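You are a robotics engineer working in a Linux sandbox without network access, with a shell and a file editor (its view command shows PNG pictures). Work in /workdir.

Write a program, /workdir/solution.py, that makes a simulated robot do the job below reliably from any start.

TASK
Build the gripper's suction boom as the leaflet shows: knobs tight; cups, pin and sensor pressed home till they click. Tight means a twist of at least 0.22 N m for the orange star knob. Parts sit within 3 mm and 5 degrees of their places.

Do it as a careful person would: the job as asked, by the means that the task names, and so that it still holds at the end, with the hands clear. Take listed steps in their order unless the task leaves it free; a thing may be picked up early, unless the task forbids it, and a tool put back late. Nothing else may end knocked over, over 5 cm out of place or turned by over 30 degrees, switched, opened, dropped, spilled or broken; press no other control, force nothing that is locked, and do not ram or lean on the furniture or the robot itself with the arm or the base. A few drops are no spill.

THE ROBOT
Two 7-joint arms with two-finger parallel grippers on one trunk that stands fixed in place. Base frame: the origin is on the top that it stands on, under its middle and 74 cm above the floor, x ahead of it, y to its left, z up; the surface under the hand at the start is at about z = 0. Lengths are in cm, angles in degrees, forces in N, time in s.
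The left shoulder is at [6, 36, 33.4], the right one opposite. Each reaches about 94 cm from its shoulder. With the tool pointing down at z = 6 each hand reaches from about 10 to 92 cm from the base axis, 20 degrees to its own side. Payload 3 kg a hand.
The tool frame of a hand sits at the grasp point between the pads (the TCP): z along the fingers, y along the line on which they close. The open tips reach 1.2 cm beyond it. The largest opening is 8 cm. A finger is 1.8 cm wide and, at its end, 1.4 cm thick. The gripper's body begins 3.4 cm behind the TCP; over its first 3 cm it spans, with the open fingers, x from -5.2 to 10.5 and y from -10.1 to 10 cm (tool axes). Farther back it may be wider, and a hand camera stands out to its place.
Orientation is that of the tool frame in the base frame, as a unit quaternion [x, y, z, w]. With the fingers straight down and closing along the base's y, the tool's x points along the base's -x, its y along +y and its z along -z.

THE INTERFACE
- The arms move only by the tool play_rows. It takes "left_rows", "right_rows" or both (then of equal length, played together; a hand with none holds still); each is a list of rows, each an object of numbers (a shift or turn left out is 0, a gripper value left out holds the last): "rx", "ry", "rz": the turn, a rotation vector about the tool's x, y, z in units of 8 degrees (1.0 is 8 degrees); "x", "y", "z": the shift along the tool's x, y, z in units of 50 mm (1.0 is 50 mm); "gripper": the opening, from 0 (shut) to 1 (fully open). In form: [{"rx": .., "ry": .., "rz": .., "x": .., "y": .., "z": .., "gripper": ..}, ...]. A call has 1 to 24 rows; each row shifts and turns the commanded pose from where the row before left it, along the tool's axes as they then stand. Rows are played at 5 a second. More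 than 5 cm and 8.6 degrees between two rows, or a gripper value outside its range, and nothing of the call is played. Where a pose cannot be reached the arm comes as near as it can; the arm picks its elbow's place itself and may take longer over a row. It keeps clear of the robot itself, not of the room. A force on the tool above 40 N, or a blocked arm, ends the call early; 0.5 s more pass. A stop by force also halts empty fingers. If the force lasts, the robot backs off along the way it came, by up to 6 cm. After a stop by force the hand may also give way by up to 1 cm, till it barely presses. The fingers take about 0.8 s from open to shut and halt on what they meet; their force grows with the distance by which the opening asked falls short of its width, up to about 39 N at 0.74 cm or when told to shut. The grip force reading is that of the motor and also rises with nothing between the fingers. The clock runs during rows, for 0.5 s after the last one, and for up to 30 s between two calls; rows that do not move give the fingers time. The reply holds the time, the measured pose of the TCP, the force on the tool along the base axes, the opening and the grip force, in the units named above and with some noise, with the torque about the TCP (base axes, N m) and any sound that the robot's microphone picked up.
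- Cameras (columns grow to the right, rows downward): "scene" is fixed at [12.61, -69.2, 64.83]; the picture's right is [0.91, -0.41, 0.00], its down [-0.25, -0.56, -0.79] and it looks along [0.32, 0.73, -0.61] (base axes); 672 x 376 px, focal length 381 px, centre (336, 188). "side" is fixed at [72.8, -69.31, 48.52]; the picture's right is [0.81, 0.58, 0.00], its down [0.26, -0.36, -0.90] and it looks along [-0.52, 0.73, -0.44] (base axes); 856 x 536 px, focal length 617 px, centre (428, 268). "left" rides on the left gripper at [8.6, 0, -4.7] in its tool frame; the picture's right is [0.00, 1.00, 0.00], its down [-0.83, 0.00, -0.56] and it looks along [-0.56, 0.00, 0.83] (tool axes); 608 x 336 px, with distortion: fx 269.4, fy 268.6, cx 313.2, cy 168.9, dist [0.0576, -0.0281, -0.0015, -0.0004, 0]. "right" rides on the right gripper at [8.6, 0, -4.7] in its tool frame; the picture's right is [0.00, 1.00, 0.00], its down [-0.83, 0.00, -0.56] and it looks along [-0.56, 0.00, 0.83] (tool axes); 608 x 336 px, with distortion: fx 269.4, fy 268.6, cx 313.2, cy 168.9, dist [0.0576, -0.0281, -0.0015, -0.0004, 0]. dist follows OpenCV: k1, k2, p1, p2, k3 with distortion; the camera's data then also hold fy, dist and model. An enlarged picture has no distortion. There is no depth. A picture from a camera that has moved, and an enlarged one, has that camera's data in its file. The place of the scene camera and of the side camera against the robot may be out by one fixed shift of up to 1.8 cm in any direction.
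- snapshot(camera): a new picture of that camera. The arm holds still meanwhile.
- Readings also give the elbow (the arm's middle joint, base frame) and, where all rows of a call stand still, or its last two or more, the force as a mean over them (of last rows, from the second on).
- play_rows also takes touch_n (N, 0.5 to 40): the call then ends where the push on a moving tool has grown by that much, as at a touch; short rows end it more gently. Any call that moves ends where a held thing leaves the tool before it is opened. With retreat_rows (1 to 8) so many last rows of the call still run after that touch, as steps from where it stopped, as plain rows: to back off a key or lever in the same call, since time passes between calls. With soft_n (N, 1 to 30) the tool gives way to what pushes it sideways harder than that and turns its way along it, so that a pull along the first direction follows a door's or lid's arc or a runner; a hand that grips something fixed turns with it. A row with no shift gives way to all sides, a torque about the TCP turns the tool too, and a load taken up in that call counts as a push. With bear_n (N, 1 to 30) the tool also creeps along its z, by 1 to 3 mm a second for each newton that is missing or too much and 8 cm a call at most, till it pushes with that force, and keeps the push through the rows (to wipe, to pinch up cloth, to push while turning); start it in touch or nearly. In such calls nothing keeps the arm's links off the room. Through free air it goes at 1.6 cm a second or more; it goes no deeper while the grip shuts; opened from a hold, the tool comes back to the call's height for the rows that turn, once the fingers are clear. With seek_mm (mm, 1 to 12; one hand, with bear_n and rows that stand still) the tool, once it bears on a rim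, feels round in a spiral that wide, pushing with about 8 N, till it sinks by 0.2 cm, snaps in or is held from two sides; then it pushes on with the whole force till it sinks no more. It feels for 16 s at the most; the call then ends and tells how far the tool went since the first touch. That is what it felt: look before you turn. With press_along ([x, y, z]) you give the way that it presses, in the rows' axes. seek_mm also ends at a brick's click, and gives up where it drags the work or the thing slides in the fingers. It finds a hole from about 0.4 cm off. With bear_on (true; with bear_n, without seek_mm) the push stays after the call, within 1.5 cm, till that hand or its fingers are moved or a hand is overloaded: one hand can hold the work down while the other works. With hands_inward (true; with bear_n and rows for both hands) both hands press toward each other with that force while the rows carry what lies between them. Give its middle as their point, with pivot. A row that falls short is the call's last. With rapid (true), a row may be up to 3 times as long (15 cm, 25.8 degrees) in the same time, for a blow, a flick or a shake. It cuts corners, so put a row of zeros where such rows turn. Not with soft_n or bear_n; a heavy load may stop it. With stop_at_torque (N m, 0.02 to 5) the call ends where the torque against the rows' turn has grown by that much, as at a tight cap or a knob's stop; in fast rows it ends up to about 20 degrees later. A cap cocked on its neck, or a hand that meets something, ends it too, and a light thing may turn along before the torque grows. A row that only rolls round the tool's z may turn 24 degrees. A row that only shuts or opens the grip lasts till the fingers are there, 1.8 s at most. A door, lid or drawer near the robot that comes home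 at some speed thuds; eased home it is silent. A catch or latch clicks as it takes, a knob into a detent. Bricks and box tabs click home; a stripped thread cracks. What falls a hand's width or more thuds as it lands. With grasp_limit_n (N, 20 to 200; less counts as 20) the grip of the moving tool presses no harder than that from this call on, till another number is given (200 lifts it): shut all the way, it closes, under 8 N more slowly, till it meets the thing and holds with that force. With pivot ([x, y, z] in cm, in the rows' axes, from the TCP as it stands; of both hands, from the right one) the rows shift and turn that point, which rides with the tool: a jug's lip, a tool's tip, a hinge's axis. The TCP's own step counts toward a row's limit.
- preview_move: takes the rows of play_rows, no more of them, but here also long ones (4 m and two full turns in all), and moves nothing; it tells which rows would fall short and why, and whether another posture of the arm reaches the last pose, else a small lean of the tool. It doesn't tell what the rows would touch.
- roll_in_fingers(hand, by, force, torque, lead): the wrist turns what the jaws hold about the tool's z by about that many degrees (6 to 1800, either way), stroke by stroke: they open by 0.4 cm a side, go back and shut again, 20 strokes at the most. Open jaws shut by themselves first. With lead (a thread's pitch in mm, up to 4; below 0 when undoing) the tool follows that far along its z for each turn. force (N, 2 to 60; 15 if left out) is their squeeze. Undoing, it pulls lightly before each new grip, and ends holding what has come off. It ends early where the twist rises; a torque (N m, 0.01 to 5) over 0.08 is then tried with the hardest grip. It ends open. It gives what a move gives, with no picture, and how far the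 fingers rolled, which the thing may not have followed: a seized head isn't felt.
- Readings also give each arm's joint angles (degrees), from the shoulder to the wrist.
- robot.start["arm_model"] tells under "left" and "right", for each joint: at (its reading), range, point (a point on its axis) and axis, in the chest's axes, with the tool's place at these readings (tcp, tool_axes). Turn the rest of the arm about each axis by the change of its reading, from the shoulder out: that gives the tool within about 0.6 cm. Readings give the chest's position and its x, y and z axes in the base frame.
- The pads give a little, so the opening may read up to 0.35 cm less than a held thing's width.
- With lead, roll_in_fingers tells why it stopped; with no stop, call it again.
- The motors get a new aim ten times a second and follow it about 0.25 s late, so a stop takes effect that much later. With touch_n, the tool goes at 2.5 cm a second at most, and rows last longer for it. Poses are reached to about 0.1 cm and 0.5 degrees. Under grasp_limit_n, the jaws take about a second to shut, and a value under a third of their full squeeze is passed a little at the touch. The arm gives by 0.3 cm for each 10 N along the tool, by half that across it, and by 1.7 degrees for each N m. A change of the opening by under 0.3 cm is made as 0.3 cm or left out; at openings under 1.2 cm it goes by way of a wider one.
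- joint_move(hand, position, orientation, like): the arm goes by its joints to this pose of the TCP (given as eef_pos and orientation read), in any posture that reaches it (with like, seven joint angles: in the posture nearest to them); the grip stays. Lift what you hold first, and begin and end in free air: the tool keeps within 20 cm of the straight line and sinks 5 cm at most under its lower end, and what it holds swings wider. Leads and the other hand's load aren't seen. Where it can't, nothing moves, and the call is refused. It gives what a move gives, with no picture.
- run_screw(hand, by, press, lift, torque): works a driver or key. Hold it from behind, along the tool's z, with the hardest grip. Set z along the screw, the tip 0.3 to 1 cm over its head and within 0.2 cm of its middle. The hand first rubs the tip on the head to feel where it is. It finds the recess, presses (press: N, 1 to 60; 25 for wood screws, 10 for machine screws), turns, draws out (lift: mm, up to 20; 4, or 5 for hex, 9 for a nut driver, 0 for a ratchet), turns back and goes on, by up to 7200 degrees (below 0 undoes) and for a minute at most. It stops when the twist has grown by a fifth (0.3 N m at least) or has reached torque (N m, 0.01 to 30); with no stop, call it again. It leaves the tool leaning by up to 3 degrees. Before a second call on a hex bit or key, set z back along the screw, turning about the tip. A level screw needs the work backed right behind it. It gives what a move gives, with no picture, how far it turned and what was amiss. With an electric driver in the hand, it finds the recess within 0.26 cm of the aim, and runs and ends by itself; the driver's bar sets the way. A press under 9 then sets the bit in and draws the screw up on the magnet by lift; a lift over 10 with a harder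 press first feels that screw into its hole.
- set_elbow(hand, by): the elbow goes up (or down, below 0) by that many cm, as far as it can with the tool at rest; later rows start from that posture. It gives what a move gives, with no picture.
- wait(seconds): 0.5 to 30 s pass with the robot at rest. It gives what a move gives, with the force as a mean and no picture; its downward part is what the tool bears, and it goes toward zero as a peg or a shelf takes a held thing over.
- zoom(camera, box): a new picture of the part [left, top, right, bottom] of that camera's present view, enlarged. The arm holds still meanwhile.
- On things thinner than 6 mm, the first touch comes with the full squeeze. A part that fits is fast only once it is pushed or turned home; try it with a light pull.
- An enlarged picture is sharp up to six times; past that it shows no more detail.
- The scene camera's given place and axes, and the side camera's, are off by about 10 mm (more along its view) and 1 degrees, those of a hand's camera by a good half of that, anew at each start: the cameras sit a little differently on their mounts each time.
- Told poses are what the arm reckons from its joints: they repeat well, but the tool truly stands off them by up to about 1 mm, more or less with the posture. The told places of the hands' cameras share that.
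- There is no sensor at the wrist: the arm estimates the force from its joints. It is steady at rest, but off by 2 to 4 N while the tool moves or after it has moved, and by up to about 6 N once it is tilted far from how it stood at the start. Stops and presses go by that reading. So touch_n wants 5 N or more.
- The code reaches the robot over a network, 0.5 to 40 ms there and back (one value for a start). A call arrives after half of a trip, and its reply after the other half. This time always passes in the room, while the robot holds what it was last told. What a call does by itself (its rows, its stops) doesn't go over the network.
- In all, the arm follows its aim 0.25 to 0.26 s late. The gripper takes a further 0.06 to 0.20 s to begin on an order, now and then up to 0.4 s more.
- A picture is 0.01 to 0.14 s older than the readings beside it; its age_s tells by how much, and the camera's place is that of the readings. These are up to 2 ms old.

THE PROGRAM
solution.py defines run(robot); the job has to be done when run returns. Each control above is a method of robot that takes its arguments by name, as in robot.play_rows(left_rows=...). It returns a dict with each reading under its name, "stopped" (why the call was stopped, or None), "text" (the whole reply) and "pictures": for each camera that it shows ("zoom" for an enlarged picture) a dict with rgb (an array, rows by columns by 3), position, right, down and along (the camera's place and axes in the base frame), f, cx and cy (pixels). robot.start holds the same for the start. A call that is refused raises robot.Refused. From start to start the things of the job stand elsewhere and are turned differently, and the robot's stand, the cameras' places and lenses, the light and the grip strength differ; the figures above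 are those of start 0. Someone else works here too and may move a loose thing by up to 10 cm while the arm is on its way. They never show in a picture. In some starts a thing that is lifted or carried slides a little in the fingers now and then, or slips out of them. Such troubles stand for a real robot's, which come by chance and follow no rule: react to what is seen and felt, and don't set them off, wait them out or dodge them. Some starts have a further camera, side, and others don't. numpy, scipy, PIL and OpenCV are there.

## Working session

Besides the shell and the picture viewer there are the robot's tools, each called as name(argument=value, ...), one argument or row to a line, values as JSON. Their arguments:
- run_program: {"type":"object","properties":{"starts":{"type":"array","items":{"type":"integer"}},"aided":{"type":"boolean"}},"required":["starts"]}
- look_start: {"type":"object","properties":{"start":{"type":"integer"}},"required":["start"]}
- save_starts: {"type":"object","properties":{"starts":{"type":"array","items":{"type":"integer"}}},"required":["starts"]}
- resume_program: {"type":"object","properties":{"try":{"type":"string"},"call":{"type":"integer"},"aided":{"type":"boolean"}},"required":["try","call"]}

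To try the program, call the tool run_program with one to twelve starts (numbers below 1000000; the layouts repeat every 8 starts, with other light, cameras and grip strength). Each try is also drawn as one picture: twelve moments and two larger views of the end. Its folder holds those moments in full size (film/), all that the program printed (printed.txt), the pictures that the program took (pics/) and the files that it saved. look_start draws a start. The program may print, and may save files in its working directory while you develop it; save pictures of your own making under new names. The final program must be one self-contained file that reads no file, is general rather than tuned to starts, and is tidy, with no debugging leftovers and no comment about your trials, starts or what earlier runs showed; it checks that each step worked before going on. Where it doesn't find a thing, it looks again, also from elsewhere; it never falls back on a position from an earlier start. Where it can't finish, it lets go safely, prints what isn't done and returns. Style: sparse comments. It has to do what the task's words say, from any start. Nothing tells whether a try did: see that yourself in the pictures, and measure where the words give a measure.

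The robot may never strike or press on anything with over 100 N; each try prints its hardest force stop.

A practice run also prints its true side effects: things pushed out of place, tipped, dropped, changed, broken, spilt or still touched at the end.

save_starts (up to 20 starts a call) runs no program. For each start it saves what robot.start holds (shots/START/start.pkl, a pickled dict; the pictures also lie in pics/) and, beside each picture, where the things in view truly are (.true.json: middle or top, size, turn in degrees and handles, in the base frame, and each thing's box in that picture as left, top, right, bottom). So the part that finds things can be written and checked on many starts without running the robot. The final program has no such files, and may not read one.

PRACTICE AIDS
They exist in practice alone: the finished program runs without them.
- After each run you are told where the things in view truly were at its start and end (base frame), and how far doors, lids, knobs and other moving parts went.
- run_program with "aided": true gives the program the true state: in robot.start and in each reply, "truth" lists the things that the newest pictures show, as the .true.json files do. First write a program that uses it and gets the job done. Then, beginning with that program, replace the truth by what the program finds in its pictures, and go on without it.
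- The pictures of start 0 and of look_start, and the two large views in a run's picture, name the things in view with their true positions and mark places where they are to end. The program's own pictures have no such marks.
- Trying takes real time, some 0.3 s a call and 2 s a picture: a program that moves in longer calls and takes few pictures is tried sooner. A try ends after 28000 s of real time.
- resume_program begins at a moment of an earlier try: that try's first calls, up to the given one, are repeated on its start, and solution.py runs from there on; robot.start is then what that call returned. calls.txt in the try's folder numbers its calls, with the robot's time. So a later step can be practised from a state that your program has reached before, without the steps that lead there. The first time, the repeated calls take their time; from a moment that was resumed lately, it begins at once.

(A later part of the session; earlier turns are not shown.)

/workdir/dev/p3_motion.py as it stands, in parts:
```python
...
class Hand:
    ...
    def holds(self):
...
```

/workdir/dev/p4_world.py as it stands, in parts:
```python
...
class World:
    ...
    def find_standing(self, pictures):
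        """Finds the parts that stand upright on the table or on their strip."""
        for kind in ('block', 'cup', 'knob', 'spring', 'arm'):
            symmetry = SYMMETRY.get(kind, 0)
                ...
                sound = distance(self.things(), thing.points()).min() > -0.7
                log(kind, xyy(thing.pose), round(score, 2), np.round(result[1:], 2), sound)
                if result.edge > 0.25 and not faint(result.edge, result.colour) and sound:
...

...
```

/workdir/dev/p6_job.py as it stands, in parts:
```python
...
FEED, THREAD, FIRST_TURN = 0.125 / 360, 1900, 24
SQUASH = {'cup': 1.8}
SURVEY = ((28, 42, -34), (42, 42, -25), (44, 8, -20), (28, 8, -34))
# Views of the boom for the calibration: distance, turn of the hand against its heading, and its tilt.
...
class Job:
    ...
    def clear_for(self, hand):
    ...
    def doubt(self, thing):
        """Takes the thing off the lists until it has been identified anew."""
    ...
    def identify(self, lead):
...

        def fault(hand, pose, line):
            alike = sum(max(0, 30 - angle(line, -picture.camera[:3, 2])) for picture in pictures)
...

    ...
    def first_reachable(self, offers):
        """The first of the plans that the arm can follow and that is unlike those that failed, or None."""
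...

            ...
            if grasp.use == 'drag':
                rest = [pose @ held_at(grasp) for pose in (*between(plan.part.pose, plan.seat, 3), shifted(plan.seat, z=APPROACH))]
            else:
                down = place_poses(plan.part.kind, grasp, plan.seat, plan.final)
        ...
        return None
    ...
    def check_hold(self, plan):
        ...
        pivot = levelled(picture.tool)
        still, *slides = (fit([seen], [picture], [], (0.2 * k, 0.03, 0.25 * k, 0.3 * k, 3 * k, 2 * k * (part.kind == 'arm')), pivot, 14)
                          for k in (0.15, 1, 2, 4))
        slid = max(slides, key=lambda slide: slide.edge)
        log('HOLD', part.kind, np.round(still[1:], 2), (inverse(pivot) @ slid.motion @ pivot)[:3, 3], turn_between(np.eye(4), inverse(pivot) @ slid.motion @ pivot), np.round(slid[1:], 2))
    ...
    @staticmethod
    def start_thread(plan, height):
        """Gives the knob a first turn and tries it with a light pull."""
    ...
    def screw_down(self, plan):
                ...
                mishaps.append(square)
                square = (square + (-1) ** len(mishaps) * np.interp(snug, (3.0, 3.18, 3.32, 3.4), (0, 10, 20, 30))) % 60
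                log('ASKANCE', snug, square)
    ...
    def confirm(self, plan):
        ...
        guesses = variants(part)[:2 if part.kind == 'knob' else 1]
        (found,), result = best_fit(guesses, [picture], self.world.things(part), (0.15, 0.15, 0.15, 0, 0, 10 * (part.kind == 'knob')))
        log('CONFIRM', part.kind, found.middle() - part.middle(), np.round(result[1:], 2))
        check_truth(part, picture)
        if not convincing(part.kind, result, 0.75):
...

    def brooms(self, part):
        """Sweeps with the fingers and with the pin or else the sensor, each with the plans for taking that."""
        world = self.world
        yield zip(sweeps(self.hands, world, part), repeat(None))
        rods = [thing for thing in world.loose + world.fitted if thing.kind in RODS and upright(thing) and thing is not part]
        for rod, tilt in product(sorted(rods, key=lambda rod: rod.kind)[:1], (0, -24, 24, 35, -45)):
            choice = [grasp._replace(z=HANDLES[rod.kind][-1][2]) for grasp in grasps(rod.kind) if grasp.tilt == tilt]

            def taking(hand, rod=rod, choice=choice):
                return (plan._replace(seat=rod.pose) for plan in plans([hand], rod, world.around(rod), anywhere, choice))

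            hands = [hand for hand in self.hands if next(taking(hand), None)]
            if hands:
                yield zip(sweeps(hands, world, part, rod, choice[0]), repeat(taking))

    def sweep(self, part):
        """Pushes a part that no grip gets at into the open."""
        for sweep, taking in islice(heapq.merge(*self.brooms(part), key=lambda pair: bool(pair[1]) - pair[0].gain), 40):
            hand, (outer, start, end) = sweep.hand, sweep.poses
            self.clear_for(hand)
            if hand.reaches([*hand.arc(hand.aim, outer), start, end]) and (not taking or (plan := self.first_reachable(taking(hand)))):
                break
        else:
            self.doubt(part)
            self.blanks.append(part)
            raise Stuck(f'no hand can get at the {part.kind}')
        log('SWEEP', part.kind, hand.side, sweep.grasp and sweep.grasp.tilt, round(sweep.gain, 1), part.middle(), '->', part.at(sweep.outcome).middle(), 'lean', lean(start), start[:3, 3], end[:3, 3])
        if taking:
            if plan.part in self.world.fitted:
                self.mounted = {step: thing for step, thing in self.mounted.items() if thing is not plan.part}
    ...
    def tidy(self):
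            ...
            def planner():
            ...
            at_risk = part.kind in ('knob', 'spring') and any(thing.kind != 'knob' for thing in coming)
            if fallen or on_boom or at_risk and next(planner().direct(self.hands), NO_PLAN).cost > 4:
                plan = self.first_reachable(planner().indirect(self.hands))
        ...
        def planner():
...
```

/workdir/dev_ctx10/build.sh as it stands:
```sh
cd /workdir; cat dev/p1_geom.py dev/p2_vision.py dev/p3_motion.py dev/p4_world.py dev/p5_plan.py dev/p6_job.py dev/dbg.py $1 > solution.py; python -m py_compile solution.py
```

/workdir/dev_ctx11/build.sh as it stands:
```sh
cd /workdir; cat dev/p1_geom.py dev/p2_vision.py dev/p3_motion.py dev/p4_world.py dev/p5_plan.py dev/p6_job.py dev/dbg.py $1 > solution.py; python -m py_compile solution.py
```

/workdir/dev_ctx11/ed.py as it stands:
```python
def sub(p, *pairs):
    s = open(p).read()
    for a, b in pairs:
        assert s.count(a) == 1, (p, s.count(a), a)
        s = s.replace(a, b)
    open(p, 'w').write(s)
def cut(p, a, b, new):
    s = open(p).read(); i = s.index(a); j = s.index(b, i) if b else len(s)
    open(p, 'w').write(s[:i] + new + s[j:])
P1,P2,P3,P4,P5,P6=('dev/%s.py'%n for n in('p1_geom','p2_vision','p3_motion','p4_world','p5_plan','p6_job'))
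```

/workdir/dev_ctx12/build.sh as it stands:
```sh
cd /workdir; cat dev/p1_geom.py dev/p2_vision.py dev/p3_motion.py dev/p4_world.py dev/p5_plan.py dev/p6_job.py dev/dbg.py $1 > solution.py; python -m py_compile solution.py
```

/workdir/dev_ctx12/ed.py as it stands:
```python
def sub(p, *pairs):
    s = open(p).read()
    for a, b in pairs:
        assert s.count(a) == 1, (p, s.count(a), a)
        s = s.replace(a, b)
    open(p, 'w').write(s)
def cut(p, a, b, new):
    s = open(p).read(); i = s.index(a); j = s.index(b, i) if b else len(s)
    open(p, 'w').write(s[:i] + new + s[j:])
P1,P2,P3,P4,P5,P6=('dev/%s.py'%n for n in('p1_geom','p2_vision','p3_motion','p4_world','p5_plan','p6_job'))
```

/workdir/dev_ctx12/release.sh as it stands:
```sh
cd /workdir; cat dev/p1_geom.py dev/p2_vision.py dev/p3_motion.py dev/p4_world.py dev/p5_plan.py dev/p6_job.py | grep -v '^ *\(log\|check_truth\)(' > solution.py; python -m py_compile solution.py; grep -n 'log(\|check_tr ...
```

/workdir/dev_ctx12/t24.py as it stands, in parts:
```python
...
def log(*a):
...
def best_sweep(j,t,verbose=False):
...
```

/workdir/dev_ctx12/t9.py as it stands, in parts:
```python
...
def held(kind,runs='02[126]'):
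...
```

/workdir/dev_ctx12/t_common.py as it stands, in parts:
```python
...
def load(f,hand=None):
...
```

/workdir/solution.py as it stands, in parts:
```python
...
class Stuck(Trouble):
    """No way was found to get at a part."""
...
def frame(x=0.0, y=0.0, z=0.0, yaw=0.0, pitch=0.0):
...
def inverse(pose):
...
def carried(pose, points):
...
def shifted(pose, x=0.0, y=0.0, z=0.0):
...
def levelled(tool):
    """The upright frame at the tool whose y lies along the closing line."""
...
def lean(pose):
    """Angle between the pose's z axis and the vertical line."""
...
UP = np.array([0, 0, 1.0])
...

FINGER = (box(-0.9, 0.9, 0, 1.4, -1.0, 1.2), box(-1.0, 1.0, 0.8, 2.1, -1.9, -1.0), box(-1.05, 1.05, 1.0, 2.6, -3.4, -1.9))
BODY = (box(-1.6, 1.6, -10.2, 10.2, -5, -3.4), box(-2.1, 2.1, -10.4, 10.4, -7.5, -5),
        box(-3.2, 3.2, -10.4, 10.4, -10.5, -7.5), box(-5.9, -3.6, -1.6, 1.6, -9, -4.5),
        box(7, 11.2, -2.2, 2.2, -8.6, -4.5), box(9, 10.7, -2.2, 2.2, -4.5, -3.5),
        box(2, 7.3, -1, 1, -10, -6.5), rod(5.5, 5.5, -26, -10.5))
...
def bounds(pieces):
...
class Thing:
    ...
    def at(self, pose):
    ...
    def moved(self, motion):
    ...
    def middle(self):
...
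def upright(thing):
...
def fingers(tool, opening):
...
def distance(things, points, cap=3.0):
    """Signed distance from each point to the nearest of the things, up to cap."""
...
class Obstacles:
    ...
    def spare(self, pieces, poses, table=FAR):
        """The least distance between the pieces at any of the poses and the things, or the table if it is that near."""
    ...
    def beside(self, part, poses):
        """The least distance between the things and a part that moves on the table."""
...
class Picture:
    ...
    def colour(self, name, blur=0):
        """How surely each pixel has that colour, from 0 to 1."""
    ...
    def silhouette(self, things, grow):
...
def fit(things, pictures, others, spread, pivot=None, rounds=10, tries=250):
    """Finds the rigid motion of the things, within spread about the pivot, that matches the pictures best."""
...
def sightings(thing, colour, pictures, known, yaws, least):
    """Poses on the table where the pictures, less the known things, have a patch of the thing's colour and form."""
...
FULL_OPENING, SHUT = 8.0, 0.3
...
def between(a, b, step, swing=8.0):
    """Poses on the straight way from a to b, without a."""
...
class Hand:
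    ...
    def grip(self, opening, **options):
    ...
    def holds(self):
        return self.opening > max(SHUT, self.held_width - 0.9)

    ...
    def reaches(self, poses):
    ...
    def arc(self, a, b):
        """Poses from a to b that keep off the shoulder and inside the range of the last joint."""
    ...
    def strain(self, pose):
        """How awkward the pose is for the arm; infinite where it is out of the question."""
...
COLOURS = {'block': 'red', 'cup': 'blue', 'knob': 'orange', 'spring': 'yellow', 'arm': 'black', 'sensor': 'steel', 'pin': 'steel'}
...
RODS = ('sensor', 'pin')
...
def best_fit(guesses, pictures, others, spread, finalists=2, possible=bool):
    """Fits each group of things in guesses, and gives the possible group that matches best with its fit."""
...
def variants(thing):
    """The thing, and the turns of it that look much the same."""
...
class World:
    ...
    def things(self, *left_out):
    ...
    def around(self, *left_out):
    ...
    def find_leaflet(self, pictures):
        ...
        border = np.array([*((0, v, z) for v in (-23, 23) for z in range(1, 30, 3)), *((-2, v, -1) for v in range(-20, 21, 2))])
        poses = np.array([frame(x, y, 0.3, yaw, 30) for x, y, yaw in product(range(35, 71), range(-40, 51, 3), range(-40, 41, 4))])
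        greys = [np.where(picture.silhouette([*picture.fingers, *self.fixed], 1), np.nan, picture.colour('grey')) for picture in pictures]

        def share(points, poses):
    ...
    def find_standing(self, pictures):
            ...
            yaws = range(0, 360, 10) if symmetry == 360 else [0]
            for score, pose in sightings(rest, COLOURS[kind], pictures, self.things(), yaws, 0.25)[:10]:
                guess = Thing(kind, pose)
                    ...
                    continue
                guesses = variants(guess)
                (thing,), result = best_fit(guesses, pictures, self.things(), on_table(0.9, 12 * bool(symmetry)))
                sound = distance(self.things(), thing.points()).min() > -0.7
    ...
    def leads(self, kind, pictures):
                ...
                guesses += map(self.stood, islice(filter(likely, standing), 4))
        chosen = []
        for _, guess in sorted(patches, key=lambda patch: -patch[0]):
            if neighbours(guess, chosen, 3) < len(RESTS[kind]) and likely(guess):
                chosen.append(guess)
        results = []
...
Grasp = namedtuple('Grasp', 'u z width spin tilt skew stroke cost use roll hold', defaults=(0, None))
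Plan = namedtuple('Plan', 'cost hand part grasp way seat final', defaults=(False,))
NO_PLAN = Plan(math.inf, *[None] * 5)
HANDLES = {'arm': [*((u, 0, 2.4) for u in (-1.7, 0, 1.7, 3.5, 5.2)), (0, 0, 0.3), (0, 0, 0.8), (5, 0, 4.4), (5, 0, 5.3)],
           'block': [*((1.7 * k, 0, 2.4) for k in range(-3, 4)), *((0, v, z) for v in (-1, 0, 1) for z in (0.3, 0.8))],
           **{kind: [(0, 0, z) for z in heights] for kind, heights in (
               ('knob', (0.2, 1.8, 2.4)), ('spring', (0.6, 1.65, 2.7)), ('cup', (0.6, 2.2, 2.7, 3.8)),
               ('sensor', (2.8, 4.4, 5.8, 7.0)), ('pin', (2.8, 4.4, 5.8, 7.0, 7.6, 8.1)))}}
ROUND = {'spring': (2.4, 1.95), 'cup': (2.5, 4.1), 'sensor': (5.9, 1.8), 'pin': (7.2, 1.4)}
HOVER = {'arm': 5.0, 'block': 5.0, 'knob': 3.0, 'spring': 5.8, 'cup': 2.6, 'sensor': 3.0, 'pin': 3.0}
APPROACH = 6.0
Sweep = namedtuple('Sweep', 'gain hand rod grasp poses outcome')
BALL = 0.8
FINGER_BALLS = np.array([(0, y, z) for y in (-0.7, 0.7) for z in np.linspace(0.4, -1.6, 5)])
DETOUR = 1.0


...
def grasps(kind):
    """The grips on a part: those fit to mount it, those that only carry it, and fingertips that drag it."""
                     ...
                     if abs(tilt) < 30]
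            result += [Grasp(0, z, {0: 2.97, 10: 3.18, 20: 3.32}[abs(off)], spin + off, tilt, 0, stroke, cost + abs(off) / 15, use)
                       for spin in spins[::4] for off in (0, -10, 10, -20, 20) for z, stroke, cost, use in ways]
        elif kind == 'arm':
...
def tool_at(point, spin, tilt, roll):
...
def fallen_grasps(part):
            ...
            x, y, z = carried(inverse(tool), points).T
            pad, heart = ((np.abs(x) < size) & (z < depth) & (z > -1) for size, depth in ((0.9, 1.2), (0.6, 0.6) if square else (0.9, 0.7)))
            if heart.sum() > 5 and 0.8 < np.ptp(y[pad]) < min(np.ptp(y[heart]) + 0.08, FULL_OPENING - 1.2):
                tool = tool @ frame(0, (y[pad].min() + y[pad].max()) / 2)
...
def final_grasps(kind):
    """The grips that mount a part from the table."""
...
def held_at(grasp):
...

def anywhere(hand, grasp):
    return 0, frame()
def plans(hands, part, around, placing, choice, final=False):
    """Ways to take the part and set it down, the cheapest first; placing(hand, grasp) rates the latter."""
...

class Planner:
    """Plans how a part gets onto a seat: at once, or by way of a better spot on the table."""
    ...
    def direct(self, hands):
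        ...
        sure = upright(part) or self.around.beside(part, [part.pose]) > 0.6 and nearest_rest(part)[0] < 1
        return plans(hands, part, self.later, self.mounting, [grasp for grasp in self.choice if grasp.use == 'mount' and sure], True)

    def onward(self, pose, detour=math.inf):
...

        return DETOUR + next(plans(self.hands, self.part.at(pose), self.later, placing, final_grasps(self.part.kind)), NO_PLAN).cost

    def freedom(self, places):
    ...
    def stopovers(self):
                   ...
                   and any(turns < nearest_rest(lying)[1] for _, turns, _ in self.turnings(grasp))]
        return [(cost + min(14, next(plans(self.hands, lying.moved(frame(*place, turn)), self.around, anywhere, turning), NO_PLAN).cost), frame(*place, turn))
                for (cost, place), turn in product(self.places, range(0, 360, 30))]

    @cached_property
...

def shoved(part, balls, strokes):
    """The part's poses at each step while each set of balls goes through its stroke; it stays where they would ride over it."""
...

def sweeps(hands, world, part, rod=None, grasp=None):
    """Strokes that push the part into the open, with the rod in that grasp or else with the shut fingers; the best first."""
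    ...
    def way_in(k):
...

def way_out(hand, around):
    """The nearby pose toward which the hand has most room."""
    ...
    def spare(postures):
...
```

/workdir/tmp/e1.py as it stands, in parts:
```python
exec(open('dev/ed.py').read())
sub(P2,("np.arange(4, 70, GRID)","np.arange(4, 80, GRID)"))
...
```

```bash
cd /workdir; cat > tmp/e2.py <<'E'
exec(open('dev/ed.py').read())
sub(P1,("FINGER = (box","# How much narrower a soft part may get in the grip.\nSQUASH = {'cup': 1.8}\n\nFINGER = (box"),
 ("}\n\n\n# How much","}\n# How much"))
sub(P6,("SQUASH = {'cup': 1.8}\n",""))
sub(P3,("return self.opening > max(SHUT, self.held_width - 0.9)","return self.opening > max(SHUT, self.held_width - SQUASH.get(self.load.kind, 0) - 0.9)"))
sub(P4,("""        poses = np.array([frame(x, y, 0.3, yaw, 30) for x, y, yaw in product(range(35, 71), range(-40, 51, 3), range(-40, 41, 4))])
        greys = [np.where(picture.silhouette([*picture.fingers, *self.fixed], 1), np.nan, picture.colour('grey')) for picture in pictures]
""","""        places = product(range(35, 71), range(-40, 51, 3), range(-40, 41, 4))
        poses = np.array([frame(x, y, 0.3, yaw, 30) for x, y, yaw in places])
        greys = [np.where(picture.silhouette([*picture.fingers, *self.fixed], 1), np.nan, picture.colour('grey'))
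                 for picture in pictures]
"""),
("for score, pose in sightings(rest, COLOURS[kind]","for _, pose in sightings(rest, COLOURS[kind]"),
("xyy(thing.pose), round(score, 2), np.round","xyy(thing.pose), np.round"),
("""                guesses = variants(guess)
                (thing,), result = best_fit(guesses, pictures,""","""                (thing,), result = best_fit(variants(guess), pictures,"""))
sub(P5,("""            result += [Grasp(0, z, {0: 2.97, 10: 3.18, 20: 3.32}[abs(off)], spin + off, tilt, 0, stroke, cost + abs(off) / 15, use)
""","""            result += [Grasp(0, z, KNOB_WIDTHS[abs(off)], spin + off, tilt, 0, stroke, cost + abs(off) / 15, use)
"""),
("HOVER = {","# The knob's width between the jaws, by how far these are turned off its hollows.\nKNOB_WIDTHS = {0: 2.97, 10: 3.18, 20: 3.32, 30: 3.4}\nHOVER = {"),
("""            pad, heart = ((np.abs(x) < size) & (z < depth) & (z > -1) for size, depth in ((0.9, 1.2), (0.6, 0.6) if square else (0.9, 0.7)))
""","""            pad = (np.abs(x) < 0.9) & (z > -1) & (z < 1.2)
            heart = pad & ((np.abs(x) < 0.6) & (z < 0.6) if square else z < 0.7)
"""),
("""        return plans(hands, part, self.later, self.mounting, [grasp for grasp in self.choice if grasp.use == 'mount' and sure], True)
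""","""        choice = [grasp for grasp in self.choice if grasp.use == 'mount' and sure]
        return plans(hands, part, self.later, self.mounting, choice, True)
"""),
("""        return DETOUR + next(plans(self.hands, self.part.at(pose), self.later, placing, final_grasps(self.part.kind)), NO_PLAN).cost
""","""        return DETOUR + cheapest(plans(self.hands, self.part.at(pose), self.later, placing, final_grasps(self.part.kind)))
"""),
("NO_PLAN = Plan(math.inf, *[None] * 5)\n",""),
("class Planner:","def cheapest(offers):\n    return next((plan.cost for plan in offers), math.inf)\n\n\nclass Planner:"),
("""        chosen = []
        for k in np.argsort(costs)[:np.isfinite(costs).sum()]:
            if len(chosen) < (8 if standing else 18) and all(math.dist(grid[k], place) > (6 if standing else 9) for _, place in chosen):
""","""        chosen, (count, spacing) = [], (8, 6) if standing else (18, 9)
        for k in np.argsort(costs)[:np.isfinite(costs).sum()]:
            if len(chosen) < count and all(math.dist(grid[k], place) > spacing for _, place in chosen):
"""),
("""        return [(cost + min(14, next(plans(self.hands, lying.moved(frame(*place, turn)), self.around, anywhere, turning), NO_PLAN).cost), frame(*place, turn))
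                for (cost, place), turn in product(self.places, range(0, 360, 30))]
""","""        spots = [(cost, frame(*place, turn)) for (cost, place), turn in product(self.places, range(0, 360, 30))]
        return [(cost + min(14, cheapest(plans(self.hands, lying.moved(spot), self.around, anywhere, turning))), spot)
                for cost, spot in spots]
"""),
("def anywhere(hand, grasp):","def anywhere(*_):"),
("""Sweep = namedtuple('Sweep', 'gain hand rod grasp poses outcome')
BALL = 0.8
FINGER_BALLS = np.array([(0, y, z) for y in (-0.7, 0.7) for z in np.linspace(0.4, -1.6, 5)])
DETOUR = 1.0
""","DETOUR = 1.0\n"),
("def shoved(part","""# ---------------------------------------------------------------- pushing a part into the open

Sweep = namedtuple('Sweep', 'gain hand poses outcome')
# What pushes is taken as a row of balls of this radius.
BALL = 0.8
FINGER_BALLS = np.array([(0, y, z) for y in (-0.7, 0.7) for z in np.linspace(0.4, -1.6, 5)])


def shoved(part"""),
("\n\n\n# ---------------------------------------------------------------- pushing","\n\n\n# ---------------------------------------------------------------- pushing"),
("def way_out(hand","# ---------------------------------------------------------------- ways through the room\n\ndef way_out(hand"))
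cut(P5,"def sweeps(hands","# ---------------------------------------------------------------- ways through",'''class Broom:
    """The shut fingers, or a rod held in a grasp, as a means to push a part."""

    def __init__(self, hands, world, part, tool=None, grasp=None):
        self.hands, self.world, self.part = hands, world, part
        self.everything, self.others = world.around(tool), world.around(tool, part)
        self.held = [Thing(tool.kind, inverse(held_at(grasp)))] if tool else []
        self.opening = grasp.width if tool else SHUT
        self.balls = carried(self.held[0].pose, np.outer(np.linspace(0.7, 6.1, 10), UP)) if tool else FINGER_BALLS
        self.way_in = lru_cache(None)(self.find_way_in)

    def free(self, hand, around, poses):
        poses = np.array(poses)
        return (max(map(hand.strain, poses)) < 8 and hand.room(around, poses, self.opening) > 0.1
                and all(around.spare(thing.pieces, poses @ thing.pose, 0.2) > 0.2 for thing in self.held))

    def openness(self, poses):
        """How far the part lies out from the boom and from other things, and how much headroom there is beside it."""
        boom = self.world.boom.pose
        ends = np.array(bounds(self.part.pieces)) * ((1, 0, 0) if self.part.kind in ('arm', 'block') else UP)
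        points = np.linspace(*ends, 3) @ poses[..., :3, :3].swapaxes(-1, -2) + poses[..., None, :3, 3]
        middles = points[..., 1, :]
        u, v, _ = np.moveaxis(carried(inverse(boom), points), -1, 0)
        aside = np.minimum(np.abs(u), 13)
        porch = np.stack([np.sign(u) * np.maximum(aside, 9), v, 0 * v + 7.6], -1)[..., 1, :]
        room = distance(self.others.things, np.array([middles * (1, 1, 0) + UP, carried(boom, porch)]), 7.0)
        reach = np.min([np.linalg.norm(middles[..., :2] - hand.shoulder[:2], axis=-1) for hand in self.world.hands], 0)
        return (aside.max(-1) + aside[..., 1] + room.sum(0) + np.minimum(reach, 24)) / 3

    @cached_property
    def starts(self):
        """Free poses low down beside the part, each with the hand that suits it."""
        rng, starts = np.random.default_rng(), []
        bodies = (*fingers(np.eye(4), self.opening), Thing('', np.eye(4), BODY), *self.held)
        solid = np.vstack([body.points(1.0) for body in bodies])
        for spot in rng.choice(self.part.points(), 12000) + rng.normal(0, 1.8, (12000, 3)):
            start = tool_at((0, 0, 0), rng.uniform(0, 360), rng.uniform(-54, 32), rng.normal(0, 8))
            lowest = min(carried(start, self.balls), key=lambda ball: ball[2])
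            start = shifted(start, *(spot - lowest)[:2], 0.55 - carried(start, solid)[:, 2].min())
            hand = min(self.hands, key=lambda hand: hand.strain(start))
            if len(starts) < 600 and self.free(hand, self.everything, [start]):
                starts.append((hand, start))
        return starts

    def find_way_in(self, k):
        """The pose in free air from which the start with that number is reached in a straight line, or None."""
        hand, start = self.starts[k]
        ahead = levelled(start)[:3, 0]
        for direction in (UP, -start[:3, 2], *((start @ thing.pose)[:3, 2] for thing in self.held), ahead, -ahead):
            way = [shifted(start, *direction * d) for d in range(1, 9)]
            if self.free(hand, self.everything, way + [shifted(way[-1], z=z) for z in (2, 4, 6, 9)]):
                return way[-1]
        return None

    def sweeps(self):
        """Strokes that get the part more into the open even if they are a little off, the best first."""
        if not self.starts:
            return
        part, others = self.part, self.others
        numbers, strokes = map(np.array, zip(*product(range(len(self.starts)),
                                                      [9 * frame(yaw=yaw)[:3, 0] for yaw in range(0, 360, 20)])))
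        balls = np.array([carried(start, self.balls) for _, start in self.starts])[numbers]
        outcomes = np.array([shoved(part, balls + miss * np.cross(strokes, UP)[:, None], strokes)[::5]
                             for miss in (-0.025, 0.025)])
        gains = self.openness(outcomes).min(0) - self.openness(part.pose)
        least = min(0.2, others.beside(part, [part.pose])) - 0.1
        for sixths, n in np.argwhere(gains > 0.4)[np.argsort(-gains[gains > 0.4], kind='stable')]:
            (hand, start), outer = self.starts[numbers[n]], self.way_in(numbers[n])
            end = shifted(start, *strokes[n] * sixths / 6)
            if (outer is not None and self.free(hand, others, [end]) and self.free(hand, others, between(start, end, 1.0))
                    and others.beside(part, outcomes[0, 1:sixths + 1, n]) > least):
                yield Sweep(gains[sixths, n], hand, (outer, start, end), outcomes[0, sixths, n])


''')
cut(P6,"    def brooms(self, part):","        if taking:\n",'''    def brooms(self, part):
        """Sweeps with the fingers and with the pin or else the sensor, each with the plans for taking that."""
        world = self.world
        yield zip(Broom(self.hands, world, part).sweeps(), repeat(None))
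        rods = [thing for thing in world.loose + world.fitted if thing.kind in RODS and upright(thing) and thing is not part]
        for tool, tilt in product(sorted(rods, key=lambda thing: thing.kind)[:1], (0, -24, 24, 35, -45)):
            choice = [grasp._replace(z=HANDLES[tool.kind][-1][2]) for grasp in grasps(tool.kind) if grasp.tilt == tilt]

            def taking(hand, tool=tool, choice=choice):
                return (plan._replace(seat=tool.pose) for plan in plans([hand], tool, world.around(tool), anywhere, choice))

            if hands := [hand for hand in self.hands if next(taking(hand), None)]:
                yield zip(Broom(hands, world, part, tool, choice[0]).sweeps(), repeat(taking))

    def sweep(self, part):
        """Pushes a part that no grip gets at into the open."""
        for sweep, taking in islice(heapq.merge(*self.brooms(part), key=lambda pair: bool(pair[1]) - pair[0].gain), 40):
            hand, (outer, start, end) = sweep.hand, sweep.poses
            self.clear_for(hand)
            if hand.reaches([*hand.arc(hand.aim, outer), start, end]):
                if not taking or (plan := self.first_reachable(taking(hand))):
                    break
        else:
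            self.doubt(part)
            self.blanks.append(part)
            raise Stuck(f'no hand can get at the {part.kind}')
        log('SWEEP', part.kind, hand.side, taking and plan.grasp.tilt, round(sweep.gain, 1), part.middle(), '->', part.at(sweep.outcome).middle(), 'lean', round(lean(start)), start[:3, 3], end[:3, 3])
''')
sub(P6,("""                rest = [pose @ held_at(grasp) for pose in (*between(plan.part.pose, plan.seat, 3), shifted(plan.seat, z=APPROACH))]
""","""                way = [*between(plan.part.pose, plan.seat, 3), shifted(plan.seat, z=APPROACH)]
                rest = [place @ held_at(grasp) for place in way]
"""),
("""        still, *slides = (fit([seen], [picture], [], (0.2 * k, 0.03, 0.25 * k, 0.3 * k, 3 * k, 2 * k * (part.kind == 'arm')), pivot, 14)
                          for k in (0.15, 1, 2, 4))
""","""        spreads = [(0.2 * k, 0.03, 0.25 * k, 0.3 * k, 3 * k, 2 * k * (part.kind == 'arm')) for k in (0.15, 1, 2, 4)]
        still, *slides = (fit([seen], [picture], [], spread, pivot, 14) for spread in spreads)
"""),
("""        (found,), result = best_fit(guesses, [picture], self.world.things(part), (0.15, 0.15, 0.15, 0, 0, 10 * (part.kind == 'knob')))
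        log('CONFIRM', part.kind, found.middle() - part.middle(), np.round(result[1:], 2))
""","""        spread = (0.15, 0.15, 0.15, 0, 0, 10 * (part.kind == 'knob'))
        _, result = best_fit(guesses, [picture], self.world.things(part), spread)
        log('CONFIRM', part.kind, _[0].middle() - part.middle(), np.round(result[1:], 2))
"""),
("def start_thread(plan, height):","def start_thread(plan, _):"),
("def fault(hand, pose, line):","def fault(_hand, _pose, line):"),
("at_risk and next(planner().direct(self.hands), NO_PLAN).cost > 4","at_risk and cheapest(planner().direct(self.hands)) > 4"),
("np.interp(snug, (3.0, 3.18, 3.32, 3.4), (0, 10, 20, 30))) % 60","np.interp(snug, [*KNOB_WIDTHS.values()], [*KNOB_WIDTHS])) % 60"))
E
python tmp/e2.py; grep -n "holds()" dev/p6_job.py; sh dev/release.sh; python dev/unused.py; awk 'length>130{print NR": "$0}' solution.py; cat dev/t24.py | head -40
```

```text
410:        if not hand.holds():
433:        if not hand.holds():
641:                if hand.load and hand.holds():
651:                if hand.holds():
654:                if not hand.holds():
unused in fault {'_hand', '_pose'}
# offline: sweeps
import sys; ARGS=sys.argv[1:]; sys.argv=['x','none']
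exec(open('dev/t23.py').read())
NS=10000
def log(*a):
    if len(ARGS)>3 and a[0]=="DIAG": print("     ",*a)
def best_sweep(j,t,verbose=False):
    W=j.world; out=[]
    opts=[(j.hands,None,None)]
    for rod in [r for r in W.loose if r.kind=='pin' and r is not t and upright(r)]:
        for tilt in (0,-24,24,35,-45):
            G=[g._replace(z=8.1) for g in grasps('pin') if g.tilt==tilt]
            H=[h for h in j.hands if next(plans([h],rod,W.around(rod),lambda *_:(0,frame()),G),None)]
            if H: opts.append((H,rod,G[0]))
    for H,rod,g in opts:
        t0=time.time(); s=next(sweeps(H,W,t,rod,g),None)
        if verbose: print('    ',g and g.tilt,[h.side[0] for h in H],s and '%.1f'%s.gain,'%.0fs'%(time.time()-t0),flush=True)
        if s: out.append(s)
    return max(out,key=lambda s:s.gain-(1 if s.rod else 0),default=None)
def uv(j,t): return carried(inverse(j.world.boom.pose),t.middle())[:2].round(1)
def chain2(j,t,st,verbose=False):
    out=[]
    for n in range(6):
        p=next(j.offers([t],j.seat(st),n),None)
        if p: return out+[desc(p).split(' way')[0]]
        s=best_sweep(j,t,verbose)
        if not s: return out+['NONE']
        t.pose=s.outcome; P=s.poses[1]
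        out.append('%s %s g%.1f tilt%.0f yaw%.0f len%.0f ->%s'%(s.hand.side[0],'rod%d'%s.grasp.tilt if s.rod else 'fing',s.gain,np.degrees(np.arcsin(-P[2,0])),xyy(levelled(P))[2],gap(*s.poses[1:]),uv(j,t)))
    return out+['LOOP']
if ARGS[0]=='near':
  for seed in range(int(ARGS[1]),int(ARGS[2])):
    rng=np.random.default_rng(seed); kind=['knob','spring','cup','knob','spring','arm','block','sensor','pin'][seed%9]; t=None
    while not t:
        L=int(rng.integers(8)); j=setup(L,PH[kind]); k=int(rng.integers(len(RESTS[kind]))); u,v,yaw=rng.uniform(-8,8),rng.uniform(-26,26),rng.uniform(0,360)
        t=place(j,kind,k,u,v,yaw)
    t0=time.time(); print(seed,'L%d'%L,kind,k,'(%.1f %.0f %.0f)'%(u,v,yaw),' | '.join(chain2(j,t,STEPS[PH[kind]],len(ARGS)>3)),'%.0fs'%(time.time()-t0),flush=True)
```

```bash
cd /workdir; cat > tmp/e3.py <<'E'
exec(open('dev/ed.py').read())
sub(P3,("return self.opening > max(SHUT, self.held_width - SQUASH.get(self.load.kind, 0) - 0.9)","return bool(self.load) and self.opening > max(SHUT, self.held_width - SQUASH.get(self.load.kind, 0) - 0.9)"))
sub(P6,("if hand.load and hand.holds():","if hand.holds():"))
sub('dev/t24.py',("next(sweeps(H,W,t,rod,g),None)","next(Broom(H,W,t,rod,g).sweeps(),None)"),("if s: out.append(s)","if s: out.append((s,g))"),
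("key=lambda s:s.gain-(1 if s.rod else 0),default=None)","key=lambda s:s[0].gain-(1 if s[1] else 0),default=(None,None))"),("s=best_sweep(","s,g=best_sweep("),("'rod%d'%s.grasp.tilt if s.rod else","'rod%d'%g.tilt if g else"))
E
python tmp/e3.py; sh dev/build.sh; export OMP_NUM_THREADS=1 OPENBLAS_NUM_THREADS=1; (timeout 500 python dev/t24.py near 0 9 > tmp/a.txt 2>&1 &  timeout 500 python dev/t24.py near 9 18 > tmp/b.txt 2>&1; wait); cat tmp/a.txt tmp/b.txt | cut -c1-200
```

```text
0 L1 knob 3 (6.6 6 263) l carry c36.1 w3.4 lean 40->21 14s
1 L3 spring 1 (7.2 -19 342) l rod0 g2.0 tilt-25 yaw-76 len7 ->[ 11.3 -14.3] | r scoop c27.4 w3.5 lean 47->47 27s
2 L2 cup 1 (3.7 -16 20) NONE 18s
3 L6 knob 0 (-4.2 16 210) r rod35 g1.4 tilt-7 yaw128 len6 ->[-5.8 13.5] | r rod-45 g4.1 tilt-10 yaw-15 len8 ->[-10.3  13.9] | l M c0.5 w3.0 lean 0->0 24s
4 L5 spring 1 (0.2 25 29) r rod-45 g3.3 tilt29 yaw-137 len9 ->[-3.5 28.6] | r scoop c24.0 w3.3 lean 0->0 12s
5 L2 arm 1 (7.6 21 304) l carry c23.1 w5.6 lean 33->33 4s
6 L5 block 2 (-6.0 -23 306) r rod-45 g0.8 tilt-38 yaw-25 len4 ->[ -7.3 -21.6] | r rod35 g1.4 tilt-16 yaw-39 len4 ->[ -8.7 -19.5] | NONE 21s
7 L7 sensor 0 (6.4 14 81) l rod-45 g6.2 tilt23 yaw-114 len9 ->[12.5 10.9] | l M c4.7 w1.8 lean 40->52 16s
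8 L5 pin 0 (7.8 -9 284) NONE 4s
9 L3 knob 3 (-3.4 5 280) NONE 17s
10 L6 spring 1 (-4.7 17 54) r rod35 g4.5 tilt-6 yaw-171 len9 ->[-10.1  21.4] | r carry c20.1 w2.0 lean 0->0 14s
11 L3 cup 0 (6.9 -22 47) r M c1.8 w4.1 lean 24->24 0s
12 L4 knob 1 (7.1 -16 65) l rod24 g6.0 tilt-12 yaw-38 len9 ->[ 13.3 -10.6] | r carry c8.9 w3.4 lean 0->51 22s
13 L7 spring 1 (5.7 16 94) l rod35 g4.8 tilt6 yaw-73 len7 ->[10.1 15.6] | l carry c9.1 w2.0 lean 45->27 19s
14 L2 arm 0 (-7.5 22 271) r carry c3.2 w1.2 lean 0->0 1s
15 L7 block 1 (7.6 14 313) l carry c25.6 w1.2 lean 33->33 8s
16 L0 sensor 0 (-7.3 16 67) r rod35 g3.2 tilt10 yaw-137 len9 ->[-13.5  15.8] | r scoop c29.4 w4.2 lean 0->0 15s
17 L5 pin 0 (-5.4 3 133) NONE 4s
```

```bash
cd /workdir; sh dev/build.sh dev/x10.py
```

```text
(no output)
```

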